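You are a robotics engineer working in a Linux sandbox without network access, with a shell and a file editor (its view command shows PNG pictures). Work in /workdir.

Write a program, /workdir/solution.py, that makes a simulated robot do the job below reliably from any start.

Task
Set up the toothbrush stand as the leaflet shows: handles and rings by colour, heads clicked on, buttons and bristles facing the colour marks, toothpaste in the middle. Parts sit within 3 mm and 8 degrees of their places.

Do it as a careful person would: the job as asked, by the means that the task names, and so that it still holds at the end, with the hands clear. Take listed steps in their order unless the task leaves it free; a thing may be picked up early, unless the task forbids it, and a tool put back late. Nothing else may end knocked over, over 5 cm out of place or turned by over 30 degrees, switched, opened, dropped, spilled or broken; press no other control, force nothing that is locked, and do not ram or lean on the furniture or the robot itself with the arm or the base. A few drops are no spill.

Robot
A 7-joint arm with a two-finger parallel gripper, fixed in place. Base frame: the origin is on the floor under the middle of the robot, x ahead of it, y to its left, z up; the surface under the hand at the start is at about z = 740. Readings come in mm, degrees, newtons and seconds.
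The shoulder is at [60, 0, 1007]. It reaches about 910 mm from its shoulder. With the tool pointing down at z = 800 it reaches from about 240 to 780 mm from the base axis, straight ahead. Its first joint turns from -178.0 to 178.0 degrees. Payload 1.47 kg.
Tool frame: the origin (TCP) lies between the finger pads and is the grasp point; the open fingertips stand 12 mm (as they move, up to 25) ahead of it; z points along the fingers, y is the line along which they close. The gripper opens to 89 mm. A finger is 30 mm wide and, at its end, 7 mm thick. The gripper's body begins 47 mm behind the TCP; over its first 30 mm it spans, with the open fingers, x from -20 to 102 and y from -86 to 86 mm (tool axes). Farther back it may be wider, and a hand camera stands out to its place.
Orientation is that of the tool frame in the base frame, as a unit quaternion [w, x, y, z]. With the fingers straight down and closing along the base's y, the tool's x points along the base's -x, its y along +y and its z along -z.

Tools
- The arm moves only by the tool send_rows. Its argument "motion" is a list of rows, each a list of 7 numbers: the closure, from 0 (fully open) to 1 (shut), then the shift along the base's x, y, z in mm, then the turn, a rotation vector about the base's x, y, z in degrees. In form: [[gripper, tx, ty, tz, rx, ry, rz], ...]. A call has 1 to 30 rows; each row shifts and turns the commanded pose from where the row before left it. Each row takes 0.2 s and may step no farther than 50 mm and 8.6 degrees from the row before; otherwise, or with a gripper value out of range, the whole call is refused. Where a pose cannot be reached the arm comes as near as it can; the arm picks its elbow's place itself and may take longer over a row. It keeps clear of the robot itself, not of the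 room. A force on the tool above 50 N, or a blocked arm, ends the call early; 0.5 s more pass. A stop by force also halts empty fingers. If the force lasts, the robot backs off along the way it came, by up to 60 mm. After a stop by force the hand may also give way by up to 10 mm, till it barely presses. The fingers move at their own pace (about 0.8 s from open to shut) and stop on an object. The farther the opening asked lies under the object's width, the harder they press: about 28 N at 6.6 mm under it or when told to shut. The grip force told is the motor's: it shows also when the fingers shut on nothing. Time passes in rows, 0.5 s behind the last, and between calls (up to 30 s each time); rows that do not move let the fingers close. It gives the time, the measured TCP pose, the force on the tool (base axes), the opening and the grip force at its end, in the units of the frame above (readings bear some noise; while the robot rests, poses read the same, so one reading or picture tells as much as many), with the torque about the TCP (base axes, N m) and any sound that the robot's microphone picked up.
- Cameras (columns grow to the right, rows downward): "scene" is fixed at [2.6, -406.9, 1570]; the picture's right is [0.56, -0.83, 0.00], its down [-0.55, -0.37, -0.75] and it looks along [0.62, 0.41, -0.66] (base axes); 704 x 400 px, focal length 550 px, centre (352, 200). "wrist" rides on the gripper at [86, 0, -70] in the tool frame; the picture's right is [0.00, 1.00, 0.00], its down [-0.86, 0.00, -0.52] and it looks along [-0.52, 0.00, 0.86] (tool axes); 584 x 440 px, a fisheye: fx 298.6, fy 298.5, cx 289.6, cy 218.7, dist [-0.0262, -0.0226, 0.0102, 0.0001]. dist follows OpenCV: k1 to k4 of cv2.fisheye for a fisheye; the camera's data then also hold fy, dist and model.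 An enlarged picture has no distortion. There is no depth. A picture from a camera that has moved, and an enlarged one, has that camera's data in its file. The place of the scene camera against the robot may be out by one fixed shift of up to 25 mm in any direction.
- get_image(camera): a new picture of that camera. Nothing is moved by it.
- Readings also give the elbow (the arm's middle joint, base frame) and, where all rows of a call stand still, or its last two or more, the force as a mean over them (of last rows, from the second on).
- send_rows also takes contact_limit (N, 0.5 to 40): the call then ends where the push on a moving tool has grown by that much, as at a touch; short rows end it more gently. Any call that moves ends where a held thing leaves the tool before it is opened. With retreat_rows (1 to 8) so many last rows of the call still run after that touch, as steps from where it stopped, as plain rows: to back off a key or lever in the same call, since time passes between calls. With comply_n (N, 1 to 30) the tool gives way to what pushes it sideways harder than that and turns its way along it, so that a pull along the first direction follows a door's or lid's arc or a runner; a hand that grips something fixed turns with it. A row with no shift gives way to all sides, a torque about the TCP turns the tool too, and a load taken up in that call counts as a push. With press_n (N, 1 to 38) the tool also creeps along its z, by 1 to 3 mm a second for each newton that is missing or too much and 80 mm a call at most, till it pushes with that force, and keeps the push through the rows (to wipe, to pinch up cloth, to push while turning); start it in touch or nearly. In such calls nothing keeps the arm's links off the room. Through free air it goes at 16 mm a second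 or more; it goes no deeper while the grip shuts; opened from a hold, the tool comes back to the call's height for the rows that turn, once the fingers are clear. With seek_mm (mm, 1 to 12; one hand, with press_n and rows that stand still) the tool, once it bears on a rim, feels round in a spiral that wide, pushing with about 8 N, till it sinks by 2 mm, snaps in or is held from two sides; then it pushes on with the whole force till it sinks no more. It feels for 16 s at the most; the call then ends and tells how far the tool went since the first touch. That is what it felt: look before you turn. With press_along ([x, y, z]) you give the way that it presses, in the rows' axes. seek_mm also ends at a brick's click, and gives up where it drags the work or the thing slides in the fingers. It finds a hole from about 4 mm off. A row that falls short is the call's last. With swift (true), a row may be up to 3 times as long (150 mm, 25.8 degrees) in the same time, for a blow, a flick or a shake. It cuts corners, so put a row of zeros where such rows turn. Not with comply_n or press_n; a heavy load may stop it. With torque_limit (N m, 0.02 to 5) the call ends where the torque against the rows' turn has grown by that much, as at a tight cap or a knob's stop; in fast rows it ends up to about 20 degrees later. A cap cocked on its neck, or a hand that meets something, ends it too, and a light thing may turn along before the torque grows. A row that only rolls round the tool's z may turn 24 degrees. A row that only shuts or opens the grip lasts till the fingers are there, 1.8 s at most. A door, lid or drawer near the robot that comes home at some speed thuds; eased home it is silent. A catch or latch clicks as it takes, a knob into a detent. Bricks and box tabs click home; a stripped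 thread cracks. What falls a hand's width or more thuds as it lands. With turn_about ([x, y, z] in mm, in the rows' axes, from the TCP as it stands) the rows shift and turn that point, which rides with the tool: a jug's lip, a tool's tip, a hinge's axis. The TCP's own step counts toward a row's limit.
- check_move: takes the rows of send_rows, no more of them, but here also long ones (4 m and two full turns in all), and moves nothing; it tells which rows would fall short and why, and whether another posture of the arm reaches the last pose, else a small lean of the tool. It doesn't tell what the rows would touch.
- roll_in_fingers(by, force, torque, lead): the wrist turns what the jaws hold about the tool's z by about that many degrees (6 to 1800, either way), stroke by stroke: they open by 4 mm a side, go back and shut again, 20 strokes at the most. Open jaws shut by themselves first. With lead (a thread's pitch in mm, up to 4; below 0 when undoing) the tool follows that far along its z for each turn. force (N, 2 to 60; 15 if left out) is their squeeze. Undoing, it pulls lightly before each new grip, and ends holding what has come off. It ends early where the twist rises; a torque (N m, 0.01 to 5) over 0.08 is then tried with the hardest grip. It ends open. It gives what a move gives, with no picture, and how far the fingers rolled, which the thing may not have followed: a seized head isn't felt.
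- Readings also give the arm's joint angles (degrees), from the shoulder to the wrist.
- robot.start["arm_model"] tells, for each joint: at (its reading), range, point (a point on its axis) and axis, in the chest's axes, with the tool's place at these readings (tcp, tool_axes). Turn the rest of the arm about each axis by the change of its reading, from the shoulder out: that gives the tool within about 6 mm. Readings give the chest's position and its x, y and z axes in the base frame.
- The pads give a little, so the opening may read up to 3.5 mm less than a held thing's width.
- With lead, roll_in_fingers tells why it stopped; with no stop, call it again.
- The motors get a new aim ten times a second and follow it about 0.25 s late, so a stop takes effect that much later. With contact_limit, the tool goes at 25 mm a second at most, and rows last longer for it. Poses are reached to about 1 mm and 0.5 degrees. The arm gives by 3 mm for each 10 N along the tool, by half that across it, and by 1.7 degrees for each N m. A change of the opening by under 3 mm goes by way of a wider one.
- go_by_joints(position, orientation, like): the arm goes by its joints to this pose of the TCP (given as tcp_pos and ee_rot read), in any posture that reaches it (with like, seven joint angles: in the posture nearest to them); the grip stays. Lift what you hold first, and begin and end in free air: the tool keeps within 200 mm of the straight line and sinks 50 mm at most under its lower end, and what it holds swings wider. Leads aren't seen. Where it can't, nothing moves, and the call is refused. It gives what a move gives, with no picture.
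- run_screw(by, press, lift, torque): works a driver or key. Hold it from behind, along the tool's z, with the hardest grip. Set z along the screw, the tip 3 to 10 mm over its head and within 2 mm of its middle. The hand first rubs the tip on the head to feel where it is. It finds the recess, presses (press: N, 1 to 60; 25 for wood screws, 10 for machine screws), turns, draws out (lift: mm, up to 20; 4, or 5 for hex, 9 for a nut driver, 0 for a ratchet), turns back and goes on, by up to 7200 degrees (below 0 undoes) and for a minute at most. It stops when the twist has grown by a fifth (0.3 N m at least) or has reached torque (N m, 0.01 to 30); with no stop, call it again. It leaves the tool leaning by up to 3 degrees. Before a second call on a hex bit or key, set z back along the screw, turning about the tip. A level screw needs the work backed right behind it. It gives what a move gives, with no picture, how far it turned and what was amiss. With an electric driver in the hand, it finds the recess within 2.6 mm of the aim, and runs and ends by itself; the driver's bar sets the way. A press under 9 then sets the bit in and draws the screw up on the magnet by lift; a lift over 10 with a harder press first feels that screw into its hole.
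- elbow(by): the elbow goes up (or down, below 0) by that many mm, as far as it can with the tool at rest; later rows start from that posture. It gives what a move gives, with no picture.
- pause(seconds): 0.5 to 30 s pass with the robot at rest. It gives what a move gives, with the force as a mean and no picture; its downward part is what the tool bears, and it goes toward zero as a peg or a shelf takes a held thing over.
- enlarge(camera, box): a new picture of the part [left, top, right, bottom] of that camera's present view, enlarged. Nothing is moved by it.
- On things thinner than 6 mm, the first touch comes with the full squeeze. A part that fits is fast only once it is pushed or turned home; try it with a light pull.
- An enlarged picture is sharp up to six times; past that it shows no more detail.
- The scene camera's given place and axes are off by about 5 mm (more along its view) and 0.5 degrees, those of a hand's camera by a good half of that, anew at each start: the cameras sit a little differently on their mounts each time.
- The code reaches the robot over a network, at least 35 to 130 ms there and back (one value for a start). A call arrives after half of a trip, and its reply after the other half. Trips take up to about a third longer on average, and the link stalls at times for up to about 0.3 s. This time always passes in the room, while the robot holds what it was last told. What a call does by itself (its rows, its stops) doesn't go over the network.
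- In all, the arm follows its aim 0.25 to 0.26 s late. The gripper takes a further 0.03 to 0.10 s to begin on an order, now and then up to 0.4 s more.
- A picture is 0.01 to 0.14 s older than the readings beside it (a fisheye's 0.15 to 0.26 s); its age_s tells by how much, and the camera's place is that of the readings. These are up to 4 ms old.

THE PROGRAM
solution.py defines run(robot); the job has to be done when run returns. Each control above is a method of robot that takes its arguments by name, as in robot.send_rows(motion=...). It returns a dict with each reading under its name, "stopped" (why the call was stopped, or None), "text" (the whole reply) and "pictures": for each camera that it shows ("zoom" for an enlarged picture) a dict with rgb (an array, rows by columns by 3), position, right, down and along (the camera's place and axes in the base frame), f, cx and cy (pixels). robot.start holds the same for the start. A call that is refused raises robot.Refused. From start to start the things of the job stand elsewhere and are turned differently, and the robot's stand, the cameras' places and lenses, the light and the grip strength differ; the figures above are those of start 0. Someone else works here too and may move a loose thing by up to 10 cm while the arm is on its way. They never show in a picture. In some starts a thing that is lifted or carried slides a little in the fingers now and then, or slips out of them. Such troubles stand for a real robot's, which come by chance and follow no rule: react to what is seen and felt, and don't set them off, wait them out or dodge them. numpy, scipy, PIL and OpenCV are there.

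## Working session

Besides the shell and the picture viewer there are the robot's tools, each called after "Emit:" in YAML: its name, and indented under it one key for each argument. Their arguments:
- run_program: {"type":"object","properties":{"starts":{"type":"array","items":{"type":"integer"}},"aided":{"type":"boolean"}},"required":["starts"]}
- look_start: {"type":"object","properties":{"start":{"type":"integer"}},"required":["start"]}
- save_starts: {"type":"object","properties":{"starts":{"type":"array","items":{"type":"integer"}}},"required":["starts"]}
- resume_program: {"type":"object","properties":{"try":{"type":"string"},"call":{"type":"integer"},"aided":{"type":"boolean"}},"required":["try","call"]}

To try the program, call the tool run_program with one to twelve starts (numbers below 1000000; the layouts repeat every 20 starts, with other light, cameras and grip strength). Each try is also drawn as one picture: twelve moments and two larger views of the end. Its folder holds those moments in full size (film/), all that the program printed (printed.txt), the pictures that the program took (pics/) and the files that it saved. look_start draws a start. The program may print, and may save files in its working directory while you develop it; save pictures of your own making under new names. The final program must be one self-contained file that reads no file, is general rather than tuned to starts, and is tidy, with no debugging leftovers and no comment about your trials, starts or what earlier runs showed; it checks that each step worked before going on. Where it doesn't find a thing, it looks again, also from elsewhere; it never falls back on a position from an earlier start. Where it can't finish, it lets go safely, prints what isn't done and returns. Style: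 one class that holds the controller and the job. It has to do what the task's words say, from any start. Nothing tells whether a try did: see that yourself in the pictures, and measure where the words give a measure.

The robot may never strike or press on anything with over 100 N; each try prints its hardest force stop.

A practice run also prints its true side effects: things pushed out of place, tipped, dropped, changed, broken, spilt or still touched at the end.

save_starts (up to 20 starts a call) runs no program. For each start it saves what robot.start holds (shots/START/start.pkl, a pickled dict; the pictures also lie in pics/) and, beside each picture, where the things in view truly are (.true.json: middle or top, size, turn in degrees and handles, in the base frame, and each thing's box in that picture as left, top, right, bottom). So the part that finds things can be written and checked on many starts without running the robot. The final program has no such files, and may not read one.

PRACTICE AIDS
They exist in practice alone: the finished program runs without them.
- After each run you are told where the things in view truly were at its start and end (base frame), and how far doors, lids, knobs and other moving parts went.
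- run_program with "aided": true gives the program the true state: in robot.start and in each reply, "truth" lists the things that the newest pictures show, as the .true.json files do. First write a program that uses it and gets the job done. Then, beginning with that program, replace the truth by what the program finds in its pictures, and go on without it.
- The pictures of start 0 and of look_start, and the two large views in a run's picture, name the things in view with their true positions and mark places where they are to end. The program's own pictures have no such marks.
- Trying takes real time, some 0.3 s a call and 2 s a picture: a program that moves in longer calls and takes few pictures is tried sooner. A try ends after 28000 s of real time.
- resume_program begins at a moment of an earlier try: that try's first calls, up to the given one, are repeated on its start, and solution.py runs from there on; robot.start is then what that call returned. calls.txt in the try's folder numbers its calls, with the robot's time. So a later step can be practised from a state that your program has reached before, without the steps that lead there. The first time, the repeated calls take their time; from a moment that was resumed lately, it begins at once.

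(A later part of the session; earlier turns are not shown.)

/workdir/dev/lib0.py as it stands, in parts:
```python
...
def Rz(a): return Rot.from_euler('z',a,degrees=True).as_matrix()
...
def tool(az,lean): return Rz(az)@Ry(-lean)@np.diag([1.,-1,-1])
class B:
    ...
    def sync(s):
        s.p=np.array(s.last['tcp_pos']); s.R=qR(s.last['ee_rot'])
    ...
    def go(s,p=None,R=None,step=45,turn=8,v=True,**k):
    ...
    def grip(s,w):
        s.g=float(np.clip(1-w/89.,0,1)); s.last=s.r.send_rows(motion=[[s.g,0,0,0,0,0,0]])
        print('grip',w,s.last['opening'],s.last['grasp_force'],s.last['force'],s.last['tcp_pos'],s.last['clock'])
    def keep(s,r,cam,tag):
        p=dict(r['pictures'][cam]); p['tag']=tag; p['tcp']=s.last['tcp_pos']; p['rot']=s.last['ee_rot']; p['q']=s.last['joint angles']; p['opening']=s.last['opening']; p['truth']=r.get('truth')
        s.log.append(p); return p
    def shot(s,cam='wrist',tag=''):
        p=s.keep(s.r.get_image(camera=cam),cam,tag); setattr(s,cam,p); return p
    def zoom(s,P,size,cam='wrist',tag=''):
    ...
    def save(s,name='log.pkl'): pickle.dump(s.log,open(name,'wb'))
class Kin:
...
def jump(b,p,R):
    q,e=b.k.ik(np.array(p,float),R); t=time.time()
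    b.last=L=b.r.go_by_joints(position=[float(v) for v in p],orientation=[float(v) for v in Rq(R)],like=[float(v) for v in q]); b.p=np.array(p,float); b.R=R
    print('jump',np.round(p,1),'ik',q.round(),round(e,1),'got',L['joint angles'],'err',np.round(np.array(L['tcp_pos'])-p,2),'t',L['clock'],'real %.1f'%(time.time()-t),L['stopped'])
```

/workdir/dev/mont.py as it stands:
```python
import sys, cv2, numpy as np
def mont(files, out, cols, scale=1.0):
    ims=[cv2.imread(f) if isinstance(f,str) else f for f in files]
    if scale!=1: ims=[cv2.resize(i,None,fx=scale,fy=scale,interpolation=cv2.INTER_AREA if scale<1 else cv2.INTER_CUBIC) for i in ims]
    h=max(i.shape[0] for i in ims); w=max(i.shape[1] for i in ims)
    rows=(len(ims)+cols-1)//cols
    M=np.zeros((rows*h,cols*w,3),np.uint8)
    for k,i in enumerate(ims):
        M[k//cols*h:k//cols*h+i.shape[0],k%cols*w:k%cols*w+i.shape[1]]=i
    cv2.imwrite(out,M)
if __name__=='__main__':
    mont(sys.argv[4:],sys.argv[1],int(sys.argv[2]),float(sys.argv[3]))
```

View /workdir/view/a.png

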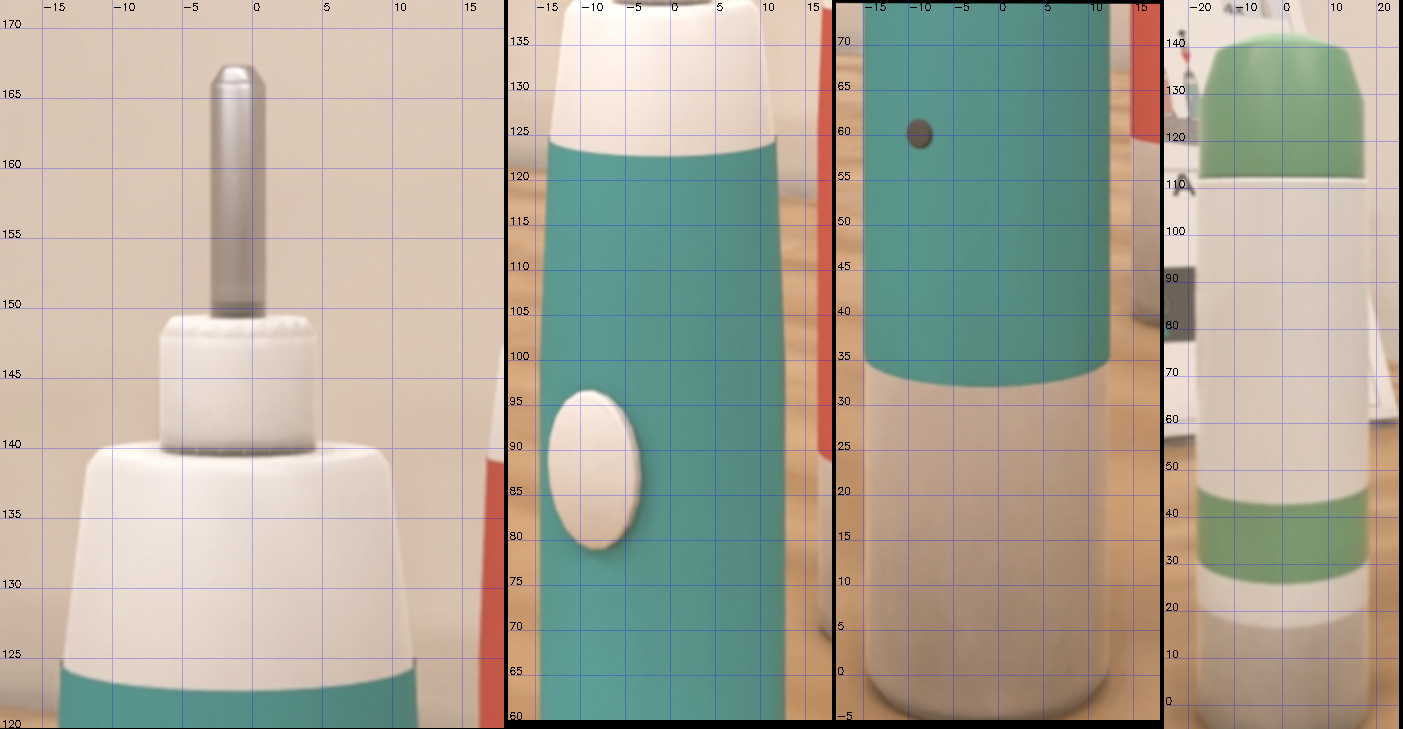

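View /workdir/view/b.png

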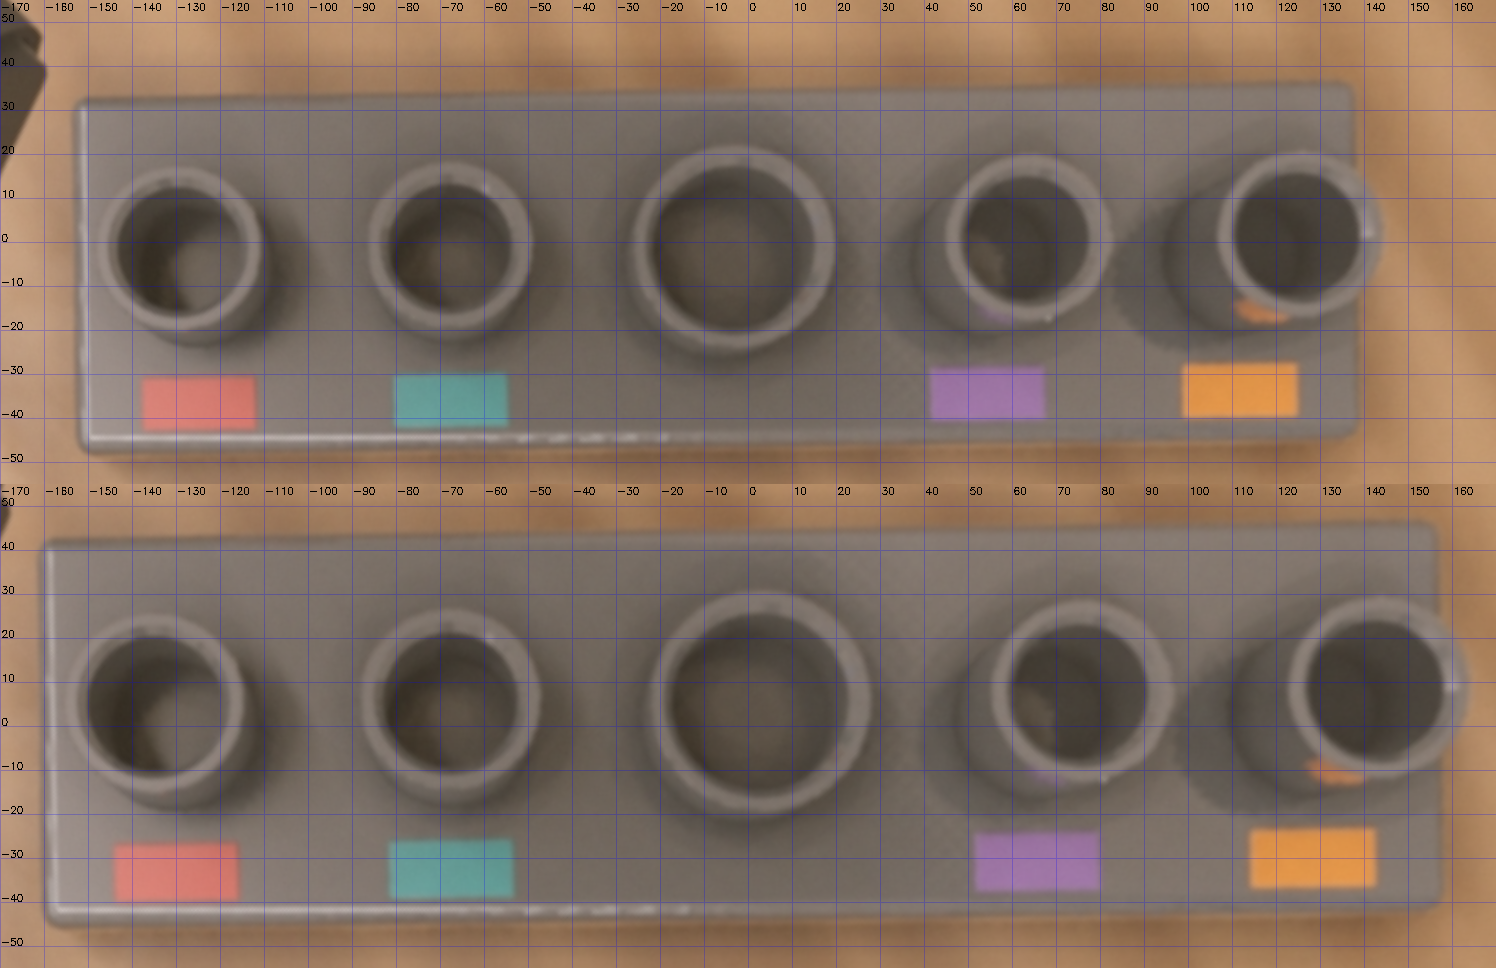

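```bash
cd /workdir; cat >> dev/lib0.py <<'E'
def truth(b,name,near=None):
    r=b.r.get_image(camera='wrist'); b.keep(r,'wrist','t'); T=[t for t in r['truth'] if name in t['name']]
    if not T:
        r=b.r.get_image(camera='scene'); T=[t for t in r['truth'] if name in t['name']]
    if near is not None: T.sort(key=lambda t:np.linalg.norm(np.array(t['centre'][:2])-near[:2]))
    print('  TRUTH',T[0] if T else None); return T[0] if T else None
def fine(b,P,tol=.35):
    b.go(P,v=False)
    for i in range(12):
        e=np.array(b.last['tcp_pos'])-P
        if np.linalg.norm(e[:2])<tol and abs(e[2])<.7: break
        b.go(b.p-e*.4,v=False)
    print('  fine',i,e.round(1))
def down(b,dz,lim=4,step=2):
    b.go(b.p-[0,0,dz],step=step,contact_limit=lim,v=False); L=b.last
    print('  down',L['tcp_pos'],L['force'],L['wrist_torque'],L['opening'],L['stopped'],[l for l in L['text'].split('\n') if 'sound' in l or 'hear' in l])
E
cat dev/lib0.py > solution.py; cat >> solution.py <<'E'
def run(robot):
    b=B(robot); b.k=Kin(robot.start)
    b.go(b.p+[0,0,60])
    def pad(P,R,g): return np.array(P,float)-R@[0,0,g]
    R=tool(0,30); P=pad([574.5,412.8,740+106],R,12)
    jump(b,P+[0,0,140],R); b.grip(50); b.go(P+[0,0,10]); fine(b,P); b.zoom([575,412,860],70); b.grip(0); b.zoom([575,412,860],70)
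    b.go(b.p+[0,0,150]); truth(b,'teal toothbrush')
    a=np.radians(-28.6); S=np.array([665.3,187.6,0])-65.5*np.array([np.cos(a),np.sin(a),0])
    R=tool(62,30); P=pad(S+[0,0,792+106],R,12)
    jump(b,P+[0,0,90],R); b.go(P+[0,0,6]); fine(b,P+[0,0,4]); truth(b,'teal toothbrush'); b.zoom(S+[0,0,800],200,'scene')
    down(b,50); truth(b,'teal toothbrush'); b.grip(45); b.go(b.p+[0,0,100]); t=truth(b,'teal toothbrush')
    top=t['foot_top_z'][1]+.4
    b.zoom(S+[0,0,top-10],40)
    # ring
    R=tool(0,15); P=np.array([563.9,38.6,740+2.])-R@[0,0,25]+[0,0,15*np.sin(np.radians(15))]
    jump(b,P+[0,0,250],R); b.go(P+[0,0,10]); fine(b,P); b.zoom([564,38,745],40); b.zoom([564,38,745],100,'scene'); b.grip(0); z0=b.last['tcp_pos']; b.zoom([564,38,745],40)
    off=np.array(z0)-[563.9,38.6,740]
    b.go(b.p+[0,0,250]); truth(b,'teal ring')
    P=S+[0,0,top]+off
    jump(b,P+[0,0,60],R); fine(b,P+[0,0,4]); b.zoom(S+[0,0,top],40)
    down(b,19); fine(b,P-[0,0,15]); b.zoom(S+[0,0,top-15],40); down(b,20); b.zoom(S+[0,0,top-20],40); b.grip(35); b.go(b.p+[0,0,80]); truth(b,'teal ring'); b.zoom(S+[0,0,top-20],40)
    # head
    R=tool(12,20); P=pad([726.7,-36,750+19],R,14)
    jump(b,P+[0,0,250],R); b.grip(30); b.go(P+[0,0,10]); fine(b,P); b.zoom([727,-36,785],70); b.grip(0); b.zoom([727,-36,785],70); z0=b.last['tcp_pos']
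    off=np.array(z0)-[726.7,-36,750]
    b.go(b.p+[0,0,20],step=2); b.go(b.p+[0,0,230]);  truth(b,'brush head',[727,-36]); b.zoom([727,-36,760],40)
    R2=tool(12+49+30,20); P=S+[0,0,top]+Rz(79)@off
    jump(b,P+[0,0,60],R2); fine(b,P+[0,0,3]); b.zoom(S+[0,0,top+30],70); b.zoom(S+[0,0,top],100,'scene')
    down(b,22,3,1); b.zoom(S+[0,0,top],100,'scene')
    for i in range(6):
        down(b,1.5,30,.5)
        if b.last['force'][2]>22: break
    truth(b,'brush head',S); b.zoom(S+[0,0,top],100,'scene')
    for i in range(8):
        down(b,-1,30,.5)
    truth(b,'teal toothbrush')
    b.go(b.p-[0,0,6],step=1,contact_limit=3)
    b.grip(30); b.go(b.p+[0,0,100]); truth(b,'brush head',S); truth(b,'teal toothbrush')
    # stand a head on the table
    R=tool(12,20); P=pad([736.8,-80.6,750+19],R,14)
    jump(b,P+[0,0,290],R); b.go(P+[0,0,10]); fine(b,P); b.grip(0); b.go(b.p+[0,0,20],step=2); b.go(b.p+[0,0,200])
    R=tool(-60,20); P=pad([520,-30,740+19],R,14); jump(b,P+[0,0,200],R); b.go(P+[0,0,5]); down(b,10,2.5,1); b.grip(30); b.go(b.p+[0,0,150]); truth(b,'brush head',[520,-30])
    b.save()
E
```

```text
(no output)
```

Emit:
run_program:
  starts: [0]
  aided: true

```text
start 0: the program ran to its end; ended at 156 s after 146 calls; force stops 0; side effects: none; picture: runs/006_start0/film.png
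truly, at the start (base frame, mm): toothbrush stand middle [666.0, 187.0, 766.0], turned -29.0 degrees; toothpaste dispenser middle [602.0, -242.0, 811.0], turned 50.0 degrees; red toothbrush handle middle [739.0, 458.0, 824.0], turned -73.0 degrees; red ring middle [538.0, -133.0, 744.0], turned 160.0 degrees; teal toothbrush handle middle [575.0, 412.0, 824.0], turned -91.0 degrees; teal ring middle [565.0, 38.0, 744.0], turned 109.0 degrees; purple toothbrush handle middle [606.0, 495.0, 824.0], turned -146.0 degrees; purple ring middle [606.0, -98.0, 744.0], turned 86.0 degrees; orange toothbrush handle middle [638.0, 369.0, 824.0], turned -89.0 degrees; orange ring middle [455.0, 88.0, 744.0], turned 97.0 degrees; brush head middle [717.0, 9.0, 786.0], turned -78.0 degrees; brush head middle [727.0, -36.0, 786.0], turned -78.0 degrees; brush head middle [737.0, -81.0, 786.0], turned -78.0 degrees; brush head middle [747.0, -125.0, 786.0], turned -78.0 degrees
truly, at the end (base frame, mm): toothbrush stand middle [666.0, 187.0, 766.0], turned -29.0 degrees; toothpaste dispenser middle [602.0, -242.0, 811.0], turned 50.0 degrees; red toothbrush handle middle [739.0, 458.0, 824.0], turned -73.0 degrees; red ring middle [538.0, -133.0, 744.0], turned 160.0 degrees; teal toothbrush handle middle [607.0, 219.0, 846.0], turned -29.0 degrees; teal ring middle [607.0, 219.0, 906.0], turned 110.0 degrees; purple toothbrush handle middle [606.0, 495.0, 824.0], turned -146.0 degrees; purple ring middle [606.0, -98.0, 744.0], turned 86.0 degrees; orange toothbrush handle middle [638.0, 369.0, 824.0], turned -89.0 degrees; orange ring middle [455.0, 88.0, 744.0], turned 97.0 degrees; brush head middle [717.0, 8.0, 786.0], turned -73.0 degrees; brush head middle [608.0, 217.0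, 953.0], turned 1.0 degrees; brush head middle [449.0, -40.0, 748.0], turned -103.0 degrees; brush head middle [745.0, -126.0, 786.0], turned -75.0 degrees; brush head rack middle [733.0, -58.0, 751.0], turned -78.0 degrees; leaflet middle [935.0, -188.0, 873.0], turned -91.0 degrees
 935.0]}
go [609.8 213.9 947.6] err [-0.8  0.5  1.3] [ 0.08 -0.08 -0.01] F [-0.2, 0.4, 1.8] T [0.03, 0.01, -0.02] op 14.5 28.5 q [13.7, 20.1, 1.1, 96.6, 22.2, 60.2, -86.6] t 130.4 real 1.7 None None
grip 30 30.5 0.1 [0.4, 0.7, -0.3] [608.0, 214.5, 947.2] 131.4
go [ 609.8  213.9 1047.6] err [-1.8  0.7  0. ] [-0.08 -0.08 -0.01] F [-0.2, -0.6, -0.7] T [0.04, 0.01, 0.01] op 30.5 0.0 q [13.0, 17.5, 1.3, 84.5, 19.9, 74.3, -81.3] t 132.6 real 0.5 None None
  TRUTH {'name': 'brush head', 'centre': [608.0, 217.0, 953.0], 'size': [14.0, 18.0, 72.0], 'yaw': 1.0, 'tilt': 1, 'foot_top_z': [917.0, 989.0]}
  TRUTH {'name': 'teal toothbrush handle', 'centre': [607.0, 219.0, 846.0], 'size': [27.0, 27.0, 168.0], 'yaw': -29.0, 'tilt': 0, 'foot_top_z': [762.0, 929.0]}
jump [ 732.1  -81.6 1072.2] ik [ -9.  26.   0.  71.   8.  64. -23.] 0.0 got [-8.8, 25.9, -0.3, 71.7, 8.2, 63.7, -23.6] err [-0.32  0.9  -0.26] t 135.7 real 1.1 None
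go [732.1 -81.6 792.2] err [-0.12  2.4  -0.16] [ 0.1  -0.26  0.14] F [-0.3, 0.2, 0.0] T [-0.05, 0.01, -0.01] op 30.5 0.1 q [-10.0, 41.1, 2.7, 95.0, 12.0, 25.4, -30.4] t 138.5 real 1.1 None None
  fine 1 [0.1 0.2 0.2]
grip 0 13.5 27.4 [0.8, -0.1, 0.0] [732.1, -81.3, 782.0] 142.2
go [731.8 -82.3 802. ] err [ 0.44 -0.49  0.02] [ 0.1  -0.26  0.14] F [-0.2, -0.3, 0.4] T [0.0, -0.03, 0.03] op 13.5 27.6 q [-10.3, 40.1, 2.7, 94.8, 11.9, 26.7, -30.4] t 144.8 real 1.9 None None
go [ 731.8  -82.3 1002. ] err [-3.96 -0.79 -0.38] [ 0.11 -0.14  0.03] F [0.7, -0.2, -0.1] T [-0.01, -0.01, 0.01] op 13.5 27.8 q [-9.6, 25.4, 0.7, 83.8, 8.7, 52.4, -25.3] t 146.5 real 1.2 None None
jump [517.6 -25.9 972.2] ik [  4.  -8.   0. 129. -23.  53.  77.] 0.0 got [3.1, -2.1, -1.9, 121.4, -18.7, 47.3, 55.0] err [55.99 -4.65 13.04] t 148.9 real 1.6 the held thing left the tool; the commanded pose is now the measured one
go [517.6 -25.9 777.2] err [57.79 -8.55 12.84] [ 0.04 -0.19 17.38] F [0.4, -0.9, 0.5] T [0.06, 0.03, -0.01] op 0.3 20.7 q [4.3, 19.1, -7.0, 129.9, -34.6, 18.7, 72.3] t 150.6 real 0.8 None None
  down [573.2, -31.7, 780.5] [-0.4, -1.0, 0.0] [0.0, 0.02, 0.02] 0.3 None []
grip 30 30.0 0.0 [-0.1, -0.1, -1.0] [573.2, -31.7, 780.5] 154.4
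go [517.6 -25.9 917.2] err [56.59 -6.25 14.94] [ 0.13 -0.25 17.4 ] F [0.2, 0.5, -0.7] T [0.02, 0.03, -0.02] op 30.0 0.0 q [2.6, 1.8, -2.3, 126.0, -21.3, 39.1, 58.1] t 156.0 real 0.8 None None
  TRUTH {'name': 'brush head', 'centre': [449.0, -40.0, 748.0], 'size': [14.0, 18.0, 72.0], 'yaw': -103.0, 'tilt': 87, 'foot_top_z': [737.0, 759.0]}
```

```bash
cd /workdir; grep -v -e '^joint' -e '^chest' -e '^elbow' -e '^ee_rot' -e '^wrist_t' -e '^clock' -e '^opening' -e '^grasp_f' -e '^tcp_pos' -e '^force' -e '^go ' $(ls -d runs/* | tail -1)/printed.txt | cut -c1-190 
```

```text
jump [568.5 412.8 996.4] ik [ 44.  20.  -0.  94. -29.  47.  61.] 0.0 got [45.7, 20.4, -1.5, 94.1, -27.6, 46.9, 60.1] err [-0.5   0.2   0.01] t 5.9 real 2.1 None
grip 50 50.1 0.0 [-0.5, -0.4, -0.3] [567.9, 412.9, 996.3] 7.2
  fine 2 [-0.2  0.2  0.5]
grip 0 24.2 28.2 [-0.6, 0.0, 1.2] [568.3, 413.0, 856.9] 12.5
  TRUTH {'name': 'teal toothbrush handle', 'centre': [576.0, 412.0, 972.0], 'size': [27.0, 27.0, 168.0], 'yaw': -91.0, 'tilt': 1, 'foot_top_z': [888.0, 1056.0]}
jump [605.  213.7 998.4] ik [ 15.   7.   0. 111.  31.  45. -66.] 0.0 got [14.5, 7.5, 0.8, 110.7, 31.2, 44.6, -65.8] err [ 0.12 -0.26  0.01] t 17.7 real 3.6 None
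  fine 11 [ 1.2 -1.1 -0.4]
  TRUTH {'name': 'teal toothbrush handle', 'centre': [607.0, 220.0, 878.0], 'size': [27.0, 27.0, 168.0], 'yaw': -29.0, 'tilt': 0, 'foot_top_z': [794.0, 962.0]}
stopped in row 20: the force on the tool changed by as much as was asked; the commanded pose now lies on the row's line, as far along as the tool got
  down [603.9, 214.1, 879.1] [0.3, 0.1, 0.1] [-0.01, 0.01, -0.02] 24.2 stopped in row 20: the force on the tool changed by as much as was asked; the commanded pose now lies on the row's line
  TRUTH {'name': 'teal toothbrush handle', 'centre': [607.0, 221.0, 846.0], 'size': [27.0, 27.0, 168.0], 'yaw': -29.0, 'tilt': 1, 'foot_top_z': [762.0, 930.0]}
grip 45 45.2 0.1 [1.0, -0.3, 0.2] [605.4, 214.0, 878.9] 35.9
  TRUTH {'name': 'teal toothbrush handle', 'centre': [607.0, 219.0, 846.0], 'size': [27.0, 27.0, 168.0], 'yaw': -29.0, 'tilt': 0, 'foot_top_z': [762.0, 929.0]}
jump [ 557.4   38.6 1020. ] ik [  5.  -7.  -0. 120.  -2.  52.   6.] 0.0 got [9.1, -7.0, -4.0, 120.5, -2.2, 51.4, 6.2] err [ 0.07  0.   -0.33] t 39.8 real 1.1 None
  fine 7 [0.2 0.3 0.3]
grip 0 19.3 27.6 [0.1, 0.4, 1.0] [558.0, 38.9, 771.1] 49.9
  TRUTH {'name': 'teal ring', 'centre': [564.0, 43.0, 993.0], 'size': [20.0, 20.0, 9.0], 'yaw': 109.0, 'tilt': 1, 'foot_top_z': [988.0, 998.0]}
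jump [ 601.9  219.3 1020.5] ik [ 24.  10.  -0. 100.  -7.  56.  27.] 0.0 got [24.2, 10.4, -0.1, 99.6, -7.2, 56.7, 27.4] err [-0.59  0.45 -0.9 ] t 53.6 real 1.4 None
  fine 2 [0.1 0.  0.3]
  down [602.0, 219.7, 946.2] [-0.2, -0.1, -0.8] [-0.02, -0.01, -0.01] 19.3 None []
  fine 10 [ 0.3 -0.2 -0.1]
stopped in row 10: the force on the tool changed by as much as was asked; the commanded pose now lies on the row's line, as far along as the tool got
  down [601.8, 219.5, 933.3] [-1.1, -1.2, 1.0] [0.01, 0.0, -0.03] 19.3 stopped in row 10: the force on the tool changed by as much as was asked; the commanded pose now lies on the row's line
grip 35 34.7 0.2 [-0.1, 0.0, 0.1] [601.8, 219.4, 933.1] 73.9
  TRUTH {'name': 'teal ring', 'centre': [608.0, 218.0, 906.0], 'size': [20.0, 20.0, 9.0], 'yaw': 109.0, 'tilt': 0, 'foot_top_z': [902.0, 911.0]}
jump [ 722.   -37.  1032.2] ik [ -5.  22.   0.  83.   7.  55. -20.] 0.0 got [-4.7, 22.2, -0.3, 83.7, 7.3, 55.1, -20.0] err [-0.12 -0.2  -0.16] t 77.2 real 1.0 None
grip 30 30.0 0.0 [-0.5, -0.1, -0.1] [722.4, -37.1, 1031.8] 78.2
  fine 7 [ 0.2 -0.   0.3]
grip 0 14.5 28.1 [0.4, -0.1, -0.2] [722.1, -37.1, 782.4] 88.3
  TRUTH {'name': 'brush head', 'centre': [727.0, -34.0, 1036.0], 'size': [14.0, 18.0, 72.0], 'yaw': -78.0, 'tilt': 2, 'foot_top_z': [1000.0, 1072.0]}
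jump [ 608.   214.2 1021.8] ik [ 14.  18.   0.  88.  21.  71. -83.] 0.0 got [14.2, 17.7, 0.0, 88.2, 20.8, 70.9, -82.9] err [-0.39  0.17  0.3 ] t 95.6 real 1.6 None
  fine 11 [-0.4  0.2  0.4]
stopped in row 14: the force on the tool changed by as much as was asked; the commanded pose now lies on the row's line, as far along as the tool got
  down [609.8, 213.9, 954.6] [0.0, -0.2, -0.2] [-0.01, 0.02, -0.01] 14.5 stopped in row 14: the force on the tool changed by as much as was asked; the commanded pose now lies on the row's li
  down [607.8, 213.6, 954.6] [-0.1, -0.3, 1.8] [-0.01, 0.0, -0.01] 14.5 None []
  down [608.2, 213.4, 954.6] [0.0, -0.4, 2.8] [0.01, 0.01, 0.02] 14.5 None []
  down [608.5, 213.3, 951.8] [0.8, -0.2, 2.7] [0.03, 0.01, 0.03] 14.5 None []
  down [608.3, 213.1, 950.4] [-0.3, -0.2, 2.4] [0.01, 0.0, -0.01] 14.5 None []
  down [609.1, 214.2, 949.6] [-0.6, -0.6, 4.9] [0.03, -0.02, -0.02] 14.5 None []
  down [608.9, 214.3, 949.1] [-0.9, -0.3, 5.6] [0.04, 0.0, 0.01] 14.5 None []
  TRUTH {'name': 'brush head', 'centre': [610.0, 219.0, 953.0], 'size': [14.0, 18.0, 72.0], 'yaw': 1.0, 'tilt': 2, 'foot_top_z': [917.0, 989.0]}
  down [609.1, 214.1, 949.1] [-0.5, -1.3, 3.8] [0.0, 0.0, -0.02] 14.5 None []
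  down [608.4, 213.6, 948.7] [-0.6, 0.2, 4.5] [0.01, -0.02, 0.04] 14.5 None []
  down [608.4, 213.5, 948.7] [-0.5, 0.0, 2.9] [0.02, -0.05, 0.01] 14.5 None []
  down [608.2, 213.6, 950.7] [0.0, 0.6, 0.0] [-0.01, 0.0, 0.01] 14.5 None []
  down [608.0, 214.4, 950.1] [-0.9, -0.7, -1.0] [-0.04, -0.03, -0.03] 14.5 None []
  down [608.2, 214.3, 951.9] [0.2, 0.1, 0.0] [-0.06, -0.02, -0.02] 14.5 None []
  down [608.4, 214.1, 953.3] [0.7, -0.5, -1.1] [-0.01, 0.02, 0.01] 14.5 None []
  down [608.5, 214.0, 953.8] [-0.8, -0.1, -1.1] [0.01, -0.02, 0.01] 14.5 None []
  TRUTH {'name': 'teal toothbrush handle', 'centre': [608.0, 220.0, 851.0], 'size': [27.0, 27.0, 168.0], 'yaw': -29.0, 'tilt': 1, 'foot_top_z': [767.0, 935.0]}
grip 30 30.5 0.1 [0.4, 0.7, -0.3] [608.0, 214.5, 947.2] 131.4
  TRUTH {'name': 'brush head', 'centre': [608.0, 217.0, 953.0], 'size': [14.0, 18.0, 72.0], 'yaw': 1.0, 'tilt': 1, 'foot_top_z': [917.0, 989.0]}
  TRUTH {'name': 'teal toothbrush handle', 'centre': [607.0, 219.0, 846.0], 'size': [27.0, 27.0, 168.0], 'yaw': -29.0, 'tilt': 0, 'foot_top_z': [762.0, 929.0]}
jump [ 732.1  -81.6 1072.2] ik [ -9.  26.   0.  71.   8.  64. -23.] 0.0 got [-8.8, 25.9, -0.3, 71.7, 8.2, 63.7, -23.6] err [-0.32  0.9  -0.26] t 135.7 real 1.1 None
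  fine 1 [0.1 0.2 0.2]
grip 0 13.5 27.4 [0.8, -0.1, 0.0] [732.1, -81.3, 782.0] 142.2
jump [517.6 -25.9 972.2] ik [  4.  -8.   0. 129. -23.  53.  77.] 0.0 got [3.1, -2.1, -1.9, 121.4, -18.7, 47.3, 55.0] err [55.99 -4.65 13.04] t 148.9 real 1.6 the held thing left the tool; th
  down [573.2, -31.7, 780.5] [-0.4, -1.0, 0.0] [0.0, 0.02, 0.02] 0.3 None []
grip 30 30.0 0.0 [-0.1, -0.1, -1.0] [573.2, -31.7, 780.5] 154.4
  TRUTH {'name': 'brush head', 'centre': [449.0, -40.0, 748.0], 'size': [14.0, 18.0, 72.0], 'yaw': -103.0, 'tilt': 87, 'foot_top_z': [737.0, 759.0]}
```

```bash
cd /workdir; python3 - <<'E'
import pickle,sys,cv2
sys.path.insert(0,'dev')
from mont import mont
L=pickle.load(open('runs/006_start0/log.pkl','rb'))
Z=[p for p in L if p['tag']!='t']
print([(i,p['cam']) for i,p in enumerate(Z)])
def sq(p):
    im=p['rgb'][...,::-1].copy()
    if im.shape[1]==704: im=im[:,152:552]
    return cv2.resize(im,(380,380),interpolation=cv2.INTER_AREA)
mont([sq(Z[i]) for i in (1,3,5,6,7,9,10,12,13,14,15,16,17,)],'view/a.png',5,1)
E
```

```text
[(0, 'wrist'), (1, 'wrist'), (2, 'scene'), (3, 'wrist'), (4, 'wrist'), (5, 'scene'), (6, 'wrist'), (7, 'wrist'), (8, 'wrist'), (9, 'wrist'), (10, 'wrist'), (11, 'wrist'), (12, 'wrist'), (13, 'wrist'), (14, 'wrist'), (15, 'scene'), (16, 'scene'), (17, 'scene')]
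```

View /workdir/view/a.png

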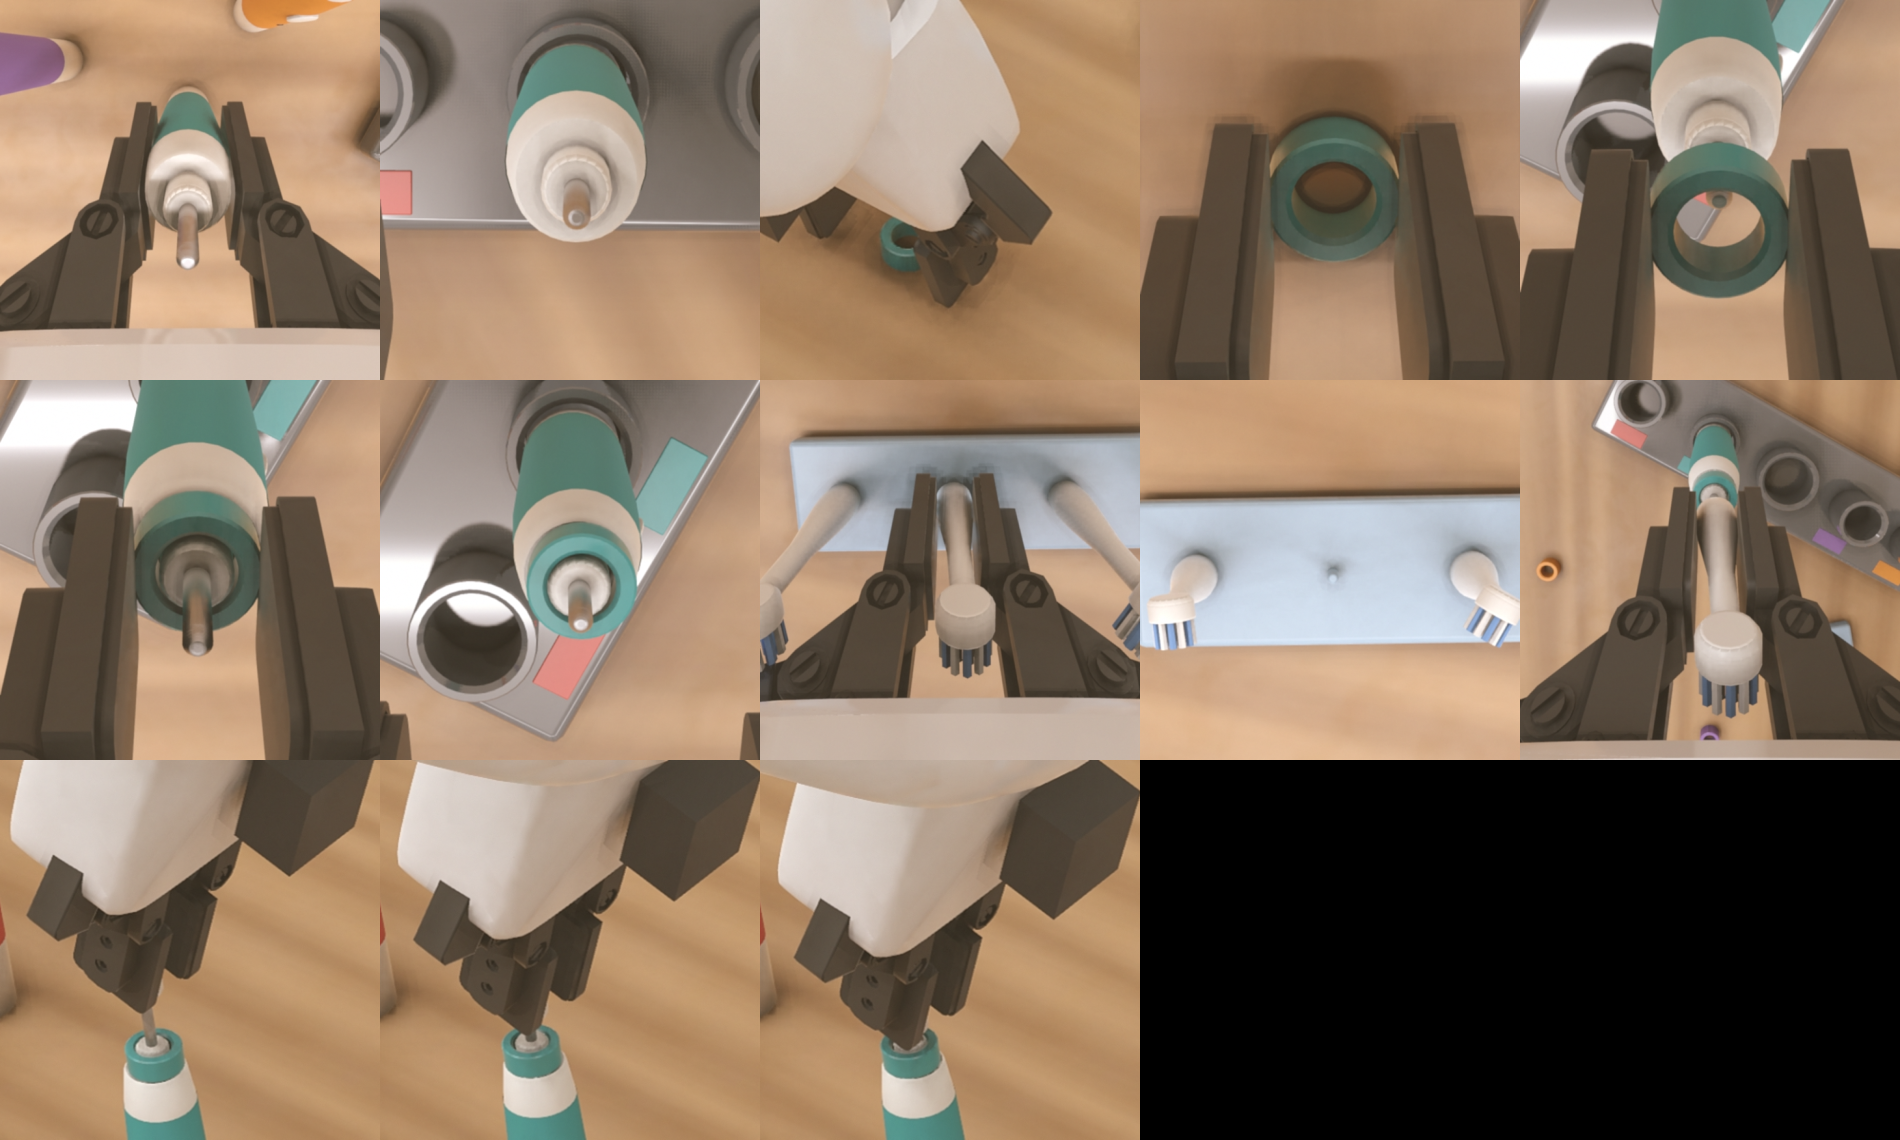

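```bash
cd /workdir; sed -n '100,135p' runs/006_start0/calls.txt | cut -c1-110
cat dev/lib0.py > solution.py; cat >> solution.py <<'E'
def run(robot):
    b=B(robot); b.g=1.
    print(robot.start['text'], 'arm_model' in robot.start)
    for i in range(16):
        b.last=robot.send_rows(motion=[[1,0,0,-.5,0,0,0]]*2+[[1,0,0,0,0,0,0]]*3); L=b.last
        print(L['tcp_pos'],L['force'],L['wrist_torque'],L['opening'],{k:v for k,v in L.items() if k not in('tcp_pos','force','wrist_torque','opening','text','truth','pictures','clock','ee_rot','grasp_force','joint angles','elbow','chest position','chest axes')})
        if L['force'][2]>25: break
    print(L['text'])
    b.sync(); b.go(b.p+[0,0,1]); b.grip(30); b.go(b.p+[0,0,100]); truth(b,'brush head',[607,219]); truth(b,'teal toothbrush')
E
```

```text
100 101.0 s send_rows
101 101.8 s send_rows
102 102.7 s send_rows
103 103.5 s send_rows
104 104.3 s send_rows
105 105.1 s send_rows
106 106.0 s send_rows
107 106.8 s send_rows
108 106.9 s enlarge
109 107.1 s enlarge
110 110.5 s send_rows
111 110.7 s enlarge
112 112.0 s send_rows
113 113.2 s send_rows
114 114.4 s send_rows
115 115.7 s send_rows
116 116.9 s send_rows
117 118.2 s send_rows
118 118.4 s get_image
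119 118.6 s enlarge
120 119.6 s send_rows
121 120.6 s send_rows
122 121.7 s send_rows
123 123.5 s send_rows
124 125.3 s send_rows
125 126.3 s send_rows
126 127.3 s send_rows
127 128.4 s send_rows
128 128.5 s get_image
129 130.4 s send_rows
130 131.4 s send_rows
131 132.6 s send_rows
132 132.8 s get_image
133 132.9 s get_image
134 135.7 s go_by_joints
135 138.5 s send_rows
```

Emit:
resume_program:
  try: "006_start0"
  call: 117
  aided: true

```text
start 0: the program ran to its end; ended at 147 s after 21 calls; force stops 0; side effects: none; picture: runs/007_start0/film.png
truly, at the start (base frame, mm): toothbrush stand middle [666.0, 187.0, 766.0], turned -29.0 degrees; toothpaste dispenser middle [602.0, -242.0, 811.0], turned 50.0 degrees; red toothbrush handle middle [739.0, 458.0, 824.0], turned -73.0 degrees; red ring middle [538.0, -133.0, 744.0], turned 160.0 degrees; teal toothbrush handle middle [575.0, 412.0, 824.0], turned -91.0 degrees; teal ring middle [565.0, 38.0, 744.0], turned 109.0 degrees; purple toothbrush handle middle [606.0, 495.0, 824.0], turned -146.0 degrees; purple ring middle [606.0, -98.0, 744.0], turned 86.0 degrees; orange toothbrush handle middle [638.0, 369.0, 824.0], turned -89.0 degrees; orange ring middle [455.0, 88.0, 744.0], turned 97.0 degrees; brush head middle [717.0, 9.0, 786.0], turned -78.0 degrees; brush head middle [727.0, -36.0, 786.0], turned -78.0 degrees; brush head middle [737.0, -81.0, 786.0], turned -78.0 degrees; brush head middle [747.0, -125.0, 786.0], turned -78.0 degrees
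truly, at the end (base frame, mm): toothbrush stand middle [666.0, 187.0, 766.0], turned -29.0 degrees; toothpaste dispenser middle [602.0, -242.0, 811.0], turned 50.0 degrees; red toothbrush handle middle [739.0, 458.0, 824.0], turned -73.0 degrees; red ring middle [538.0, -133.0, 744.0], turned 160.0 degrees; teal toothbrush handle middle [608.0, 219.0, 846.0], turned -29.0 degrees; teal ring middle [608.0, 219.0, 906.0], turned 112.0 degrees; purple toothbrush handle middle [606.0, 495.0, 824.0], turned -146.0 degrees; purple ring middle [606.0, -98.0, 744.0], turned 86.0 degrees; orange toothbrush handle middle [638.0, 369.0, 824.0], turned -89.0 degrees; orange ring middle [455.0, 88.0, 744.0], turned 97.0 degrees; brush head middle [716.0, 9.0, 786.0], turned -76.0 degrees; brush head middle [608.0, 217.0, 947.0], turned 1.0 degrees; brush head middle [736.0, -81.0, 786.0], turned -43.0 degrees; brush head middle [746.0, -125.0, 786.0], turned -77.0 degrees; brush head rack middle [733.0, -57.0, 751.0], turned -77.0 degrees
the tool's z of": [270.0, -90.0]}
[610.6, 214.9, 942.9] [0.1, -1.3, 9.1] [0.01, 0.05, 0.04] 14.7 {'stopped': None, 'mean force': [-0.43, -0.3, 8.69], "joints allow a turn about the tool's z of": [270.0, -90.0]}
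[610.1, 214.7, 942.6] [-0.7, 0.5, 10.1] [0.05, -0.01, -0.03] 14.7 {'stopped': None, 'mean force': [-0.3, -0.39, 9.99], "joints allow a turn about the tool's z of": [270.0, -90.0]}
[610.8, 215.0, 942.5] [-1.3, -1.1, 11.2] [0.0, 0.06, 0.01] 14.7 {'stopped': None, 'mean force': [-0.51, -0.5, 11.28], "joints allow a turn about the tool's z of": [270.0, -90.0]}
[610.8, 215.0, 942.5] [-0.1, 1.5, 11.5] [0.04, 0.05, -0.02] 14.7 {'stopped': None, 'mean force': [-0.62, -0.85, 11.95], "joints allow a turn about the tool's z of": [270.0, -90.0]}
[611.3, 214.4, 942.7] [-1.5, -0.7, 14.1] [0.09, 0.04, 0.03] 14.7 {'stopped': None, 'mean force': [-0.89, -0.34, 13.52], "joints allow a turn about the tool's z of": [270.0, -90.0]}
[610.5, 213.9, 942.4] [-1.0, -0.5, 13.0] [0.07, 0.03, 0.01] 14.7 {'stopped': None, 'mean force': [-0.44, -0.42, 13.88], "joints allow a turn about the tool's z of": [270.0, -90.0]}
[611.0, 214.4, 942.4] [-0.6, 0.4, 14.1] [0.03, 0.08, 0.01] 14.7 {'stopped': None, 'mean force': [-0.95, -0.32, 15.16], "joints allow a turn about the tool's z of": [270.0, -90.0]}
clock: 142.5
tcp_pos: [611.0, 214.4, 942.4]
ee_rot: [-0.122, 0.689, 0.703, 0.128]
force: [-0.6, 0.4, 14.1]
mean force: [-0.95, -0.32, 15.16]
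wrist_torque: [0.03, 0.08, 0.01]
opening: 14.7
grasp_force: 27.4
joint angles: [13.7, 20.4, 1.2, 97.5, 22.7, 58.5, -87.7]
elbow: [203.4, 37.2, 1263.4]
joints allow a turn about the tool's z of: [270.0, -90.0]
chest position: [-0.3, -0.1, 1006.9]
chest axes: [[1.0, 0.0, 0.0003], [0.0, 1.0, 0.0001], [-0.0003, -0.0001, 1.0]]
go [611.  214.4 943.4] err [-0.2  0.  -0.9] [0. 0. 0.] F [-1.6, -0.6, 13.3] T [0.07, 0.01, 0.04] op 14.7 28.0 q [13.7, 20.4, 1.2, 97.5, 22.7, 58.5, -87.6] t 143.3 real 1.2 None None
grip 30 30.5 0.1 [0.3, -0.2, -0.1] [611.3, 214.9, 942.5] 144.8
go [ 611.   214.4 1043.4] err [ -1.9  -0.6 -14.3] [-0.24  0.43 -0.09] F [0.3, 0.7, -0.2] T [0.02, 0.0, 0.0] op 30.5 0.0 q [13.1, 17.6, 1.2, 87.3, 20.2, 71.3, -82.7] t 146.2 real 0.6 None None
  TRUTH {'name': 'brush head', 'centre': [608.0, 217.0, 947.0], 'size': [14.0, 18.0, 72.0], 'yaw': 1.0, 'tilt': 0, 'foot_top_z': [911.0, 983.0]}
  TRUTH {'name': 'teal toothbrush handle', 'centre': [608.0, 219.0, 846.0], 'size': [27.0, 27.0, 168.0], 'yaw': -29.0, 'tilt': 0, 'foot_top_z': [762.0, 929.0]}
```

```bash
cd /workdir; cut -c1-260 runs/007_start0/printed.txt | head -24
```

```text
clock: 116.2
tcp_pos: [608.6, 214.5, 948.5]
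ee_rot: [-0.124, 0.69, 0.703, 0.123]
force: [-0.3, -0.9, 4.4]
wrist_torque: [0.04, 0.0, -0.01]
opening: 14.7
grasp_force: 27.6
joint angles: [14.0, 20.0, 0.9, 96.8, 22.3, 60.1, -86.9]
elbow: [206.3, 36.1, 1263.5]
joints allow a turn about the tool's z of: [270.0, -90.0]
chest position: [-0.1, -0.1, 1006.9]
chest axes: [[1.0, 0.0, 0.0001], [0.0, 1.0, 0.0001], [-0.0001, -0.0001, 1.0]] True
[609.1, 214.1, 948.1] [-0.5, 0.0, 5.1] [0.01, 0.0, 0.02] 14.7 {'stopped': None, 'mean force': [-0.01, -0.29, 5.48], "joints allow a turn about the tool's z of": [270.0, -90.0]}
[609.4, 213.7, 947.5] [0.0, 0.3, 6.4] [0.02, 0.01, -0.01] 14.7 {'stopped': None, 'mean force': [-0.49, -0.35, 6.61], "joints allow a turn about the tool's z of": [270.0, -90.0]}
[609.0, 214.1, 947.1] [-0.2, -0.5, 7.9] [0.05, -0.01, 0.02] 14.7 {'stopped': None, 'mean force': [-0.45, -0.43, 7.93], "joints allow a turn about the tool's z of": [270.0, -90.0]}
[609.3, 213.7, 947.1] [-1.1, -0.9, 8.5] [0.03, 0.0, 0.01] 14.7 {'stopped': None, 'mean force': [-0.39, -0.54, 8.16], "joints allow a turn about the tool's z of": [270.0, -90.0]}
[609.1, 214.1, 947.0] [-0.6, -0.4, 9.2] [0.01, 0.04, 0.02] 14.7 {'stopped': None, 'mean force': [-0.34, -0.26, 8.49], "joints allow a turn about the tool's z of": [270.0, -90.0]}
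[610.4, 214.0, 946.9] [-0.2, -0.3, 8.5] [0.05, 0.05, 0.0] 14.7 {'stopped': None, 'mean force': [-0.69, -0.1, 9.16], "joints allow a turn about the tool's z of": [270.0, -90.0]}
[609.7, 214.2, 946.7] [-0.8, -1.0, 9.0] [0.02, 0.0, 0.05] 14.7 {'stopped': None, 'mean force': [-0.36, -0.65, 9.31], "joints allow a turn about the tool's z of": [270.0, -90.0]}
[610.3, 214.6, 943.4] [-0.2, -0.8, 8.2] [0.03, 0.02, -0.01] 14.7 {'stopped': None, 'mean force': [-0.12, -0.08, 7.88], "joints allow a turn about the tool's z of": [270.0, -90.0]}
[610.3, 214.6, 943.4] [0.4, 0.2, 8.2] [0.03, -0.03, -0.03] 14.7 {'stopped': None, 'mean force': [-0.23, -0.24, 7.72], "joints allow a turn about the tool's z of": [270.0, -90.0]}
[610.6, 214.9, 942.9] [0.1, -1.3, 9.1] [0.01, 0.05, 0.04] 14.7 {'stopped': None, 'mean force': [-0.43, -0.3, 8.69], "joints allow a turn about the tool's z of": [270.0, -90.0]}
[610.1, 214.7, 942.6] [-0.7, 0.5, 10.1] [0.05, -0.01, -0.03] 14.7 {'stopped': None, 'mean force': [-0.3, -0.39, 9.99], "joints allow a turn about the tool's z of": [270.0, -90.0]}
[610.8, 215.0, 942.5] [-1.3, -1.1, 11.2] [0.0, 0.06, 0.01] 14.7 {'stopped': None, 'mean force': [-0.51, -0.5, 11.28], "joints allow a turn about the tool's z of": [270.0, -90.0]}
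```

```bash
cd /workdir; cat dev/lib0.py > solution.py; cat >> solution.py <<'E'
import builtins
def run(robot):
    b=B(robot); b.k=Kin(robot.start)
    f=open('log.txt','w'); globals()['print']=lambda *a: builtins.print(*a,file=f,flush=True)
    b.go(b.p+[0,0,60])
    C=robot.start['pictures']['scene']['position']
    P=np.array([640,-60,1130.]); v=(P-C)/np.linalg.norm(P-C)
    z=np.cross([0,0,1],v); z/=-np.linalg.norm(z); z=.5*z+.87*np.cross(z,v)*np.sign(-np.cross(z,v)[2]); z/=np.linalg.norm(z)
    R=np.array([np.cross(v,z),v,z]).T
    for i,Rr in enumerate((R,R@Rz(90),R@Rz(-90),R@Rz(180))):
        try: jump(b,P,Rr)
        except robot.Refused as e: print(e); continue
        for w in (89,14):
            b.grip(w); b.zoom(P-Rr@[0,0,70],260,'scene',tag=f'hand{i}')
        b.shot('scene',tag='arm')
    def pad(P,R,g): return np.array(P,float)-R@[0,0,g]
    R=tool(12,40); P=pad([746.6,-125.5,750+19],R,16)
    jump(b,[600,-100,1050],R); b.grip(28); b.go(P+[0,0,200])
    b.zoom([737,-81,810],30,tag='head'); b.go(P+[0,0,100]); b.zoom([746.6,-125.5,810],30,tag='head')
    b.go(P+[0,0,10]); fine(b,P); b.grip(0); b.zoom([746.6,-125.5,810],70,tag='held'); b.go(b.p+[0,0,20],step=2); b.go(b.p+[0,0,50])
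    R=tool(-60,40); P=pad([560,-40,740+19],R,16); b.go(P+[0,0,90],R,step=25); b.go(P+[0,0,5]); down(b,10,2.5,1); b.grip(30); b.go(b.p+[0,0,150]); t=truth(b,'brush head',[560,-40])
    b.grip(89)
    R=tool(-30,45)@Rz(180)
    jump(b,[500,-60,1050],R); R=tool(30,45)@Rz(180); b.go([500,-70,1000],R); b.go([500,-70,850],R); b.last=robot.pause(seconds=1)
    b.zoom([560,-40,776],80,tag='headside'); b.zoom([560,-40,805],30,tag='headside')
    b.save()
E
```

```text
(no output)
```

Emit:
run_program:
  starts: [0]
  aided: true

```text
start 0: the program ran to its end; ended at 67 s after 56 calls; force stops 0; side effects: none; picture: runs/008_start0/film.png
truly, at the start (base frame, mm): toothbrush stand middle [666.0, 187.0, 766.0], turned -29.0 degrees; toothpaste dispenser middle [602.0, -242.0, 811.0], turned 50.0 degrees; red toothbrush handle middle [739.0, 458.0, 824.0], turned -73.0 degrees; red ring middle [538.0, -133.0, 744.0], turned 160.0 degrees; teal toothbrush handle middle [575.0, 412.0, 824.0], turned -91.0 degrees; teal ring middle [565.0, 38.0, 744.0], turned 109.0 degrees; purple toothbrush handle middle [606.0, 495.0, 824.0], turned -146.0 degrees; purple ring middle [606.0, -98.0, 744.0], turned 86.0 degrees; orange toothbrush handle middle [638.0, 369.0, 824.0], turned -89.0 degrees; orange ring middle [455.0, 88.0, 744.0], turned 97.0 degrees; brush head middle [717.0, 9.0, 786.0], turned -78.0 degrees; brush head middle [727.0, -36.0, 786.0], turned -78.0 degrees; brush head middle [737.0, -81.0, 786.0], turned -78.0 degrees; brush head middle [747.0, -125.0, 786.0], turned -78.0 degrees
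truly, at the end (base frame, mm): toothbrush stand middle [666.0, 187.0, 766.0], turned -29.0 degrees; toothpaste dispenser middle [602.0, -242.0, 811.0], turned 50.0 degrees; red toothbrush handle middle [739.0, 458.0, 824.0], turned -73.0 degrees; red ring middle [538.0, -133.0, 744.0], turned 160.0 degrees; teal toothbrush handle middle [575.0, 412.0, 824.0], turned -91.0 degrees; teal ring middle [565.0, 38.0, 744.0], turned 109.0 degrees; purple toothbrush handle middle [606.0, 495.0, 824.0], turned -146.0 degrees; purple ring middle [606.0, -98.0, 744.0], turned 86.0 degrees; orange toothbrush handle middle [638.0, 369.0, 824.0], turned -89.0 degrees; orange ring middle [455.0, 88.0, 744.0], turned 97.0 degrees; brush head middle [717.0, 9.0, 786.0], turned -78.0 degrees; brush head middle [727.0, -36.0, 786.0], turned -78.0 degrees; brush head middle [737.0, -81.0, 786.0], turned -78.0 degrees; brush head middle [561.0, -40.0, 776.0], turned -150.0 degrees; brush head rack middle [734.0, -59.0, 751.0], turned -78.0 degrees
solution.py:70: RuntimeWarning: divide by zero encountered in scalar divide
  d=Ji@e+(np.eye(7)-Ji@J)@z; q=np.clip(q+d*min(1,.3/np.abs(d).max()),s.lim[:,0],s.lim[:,1])
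```

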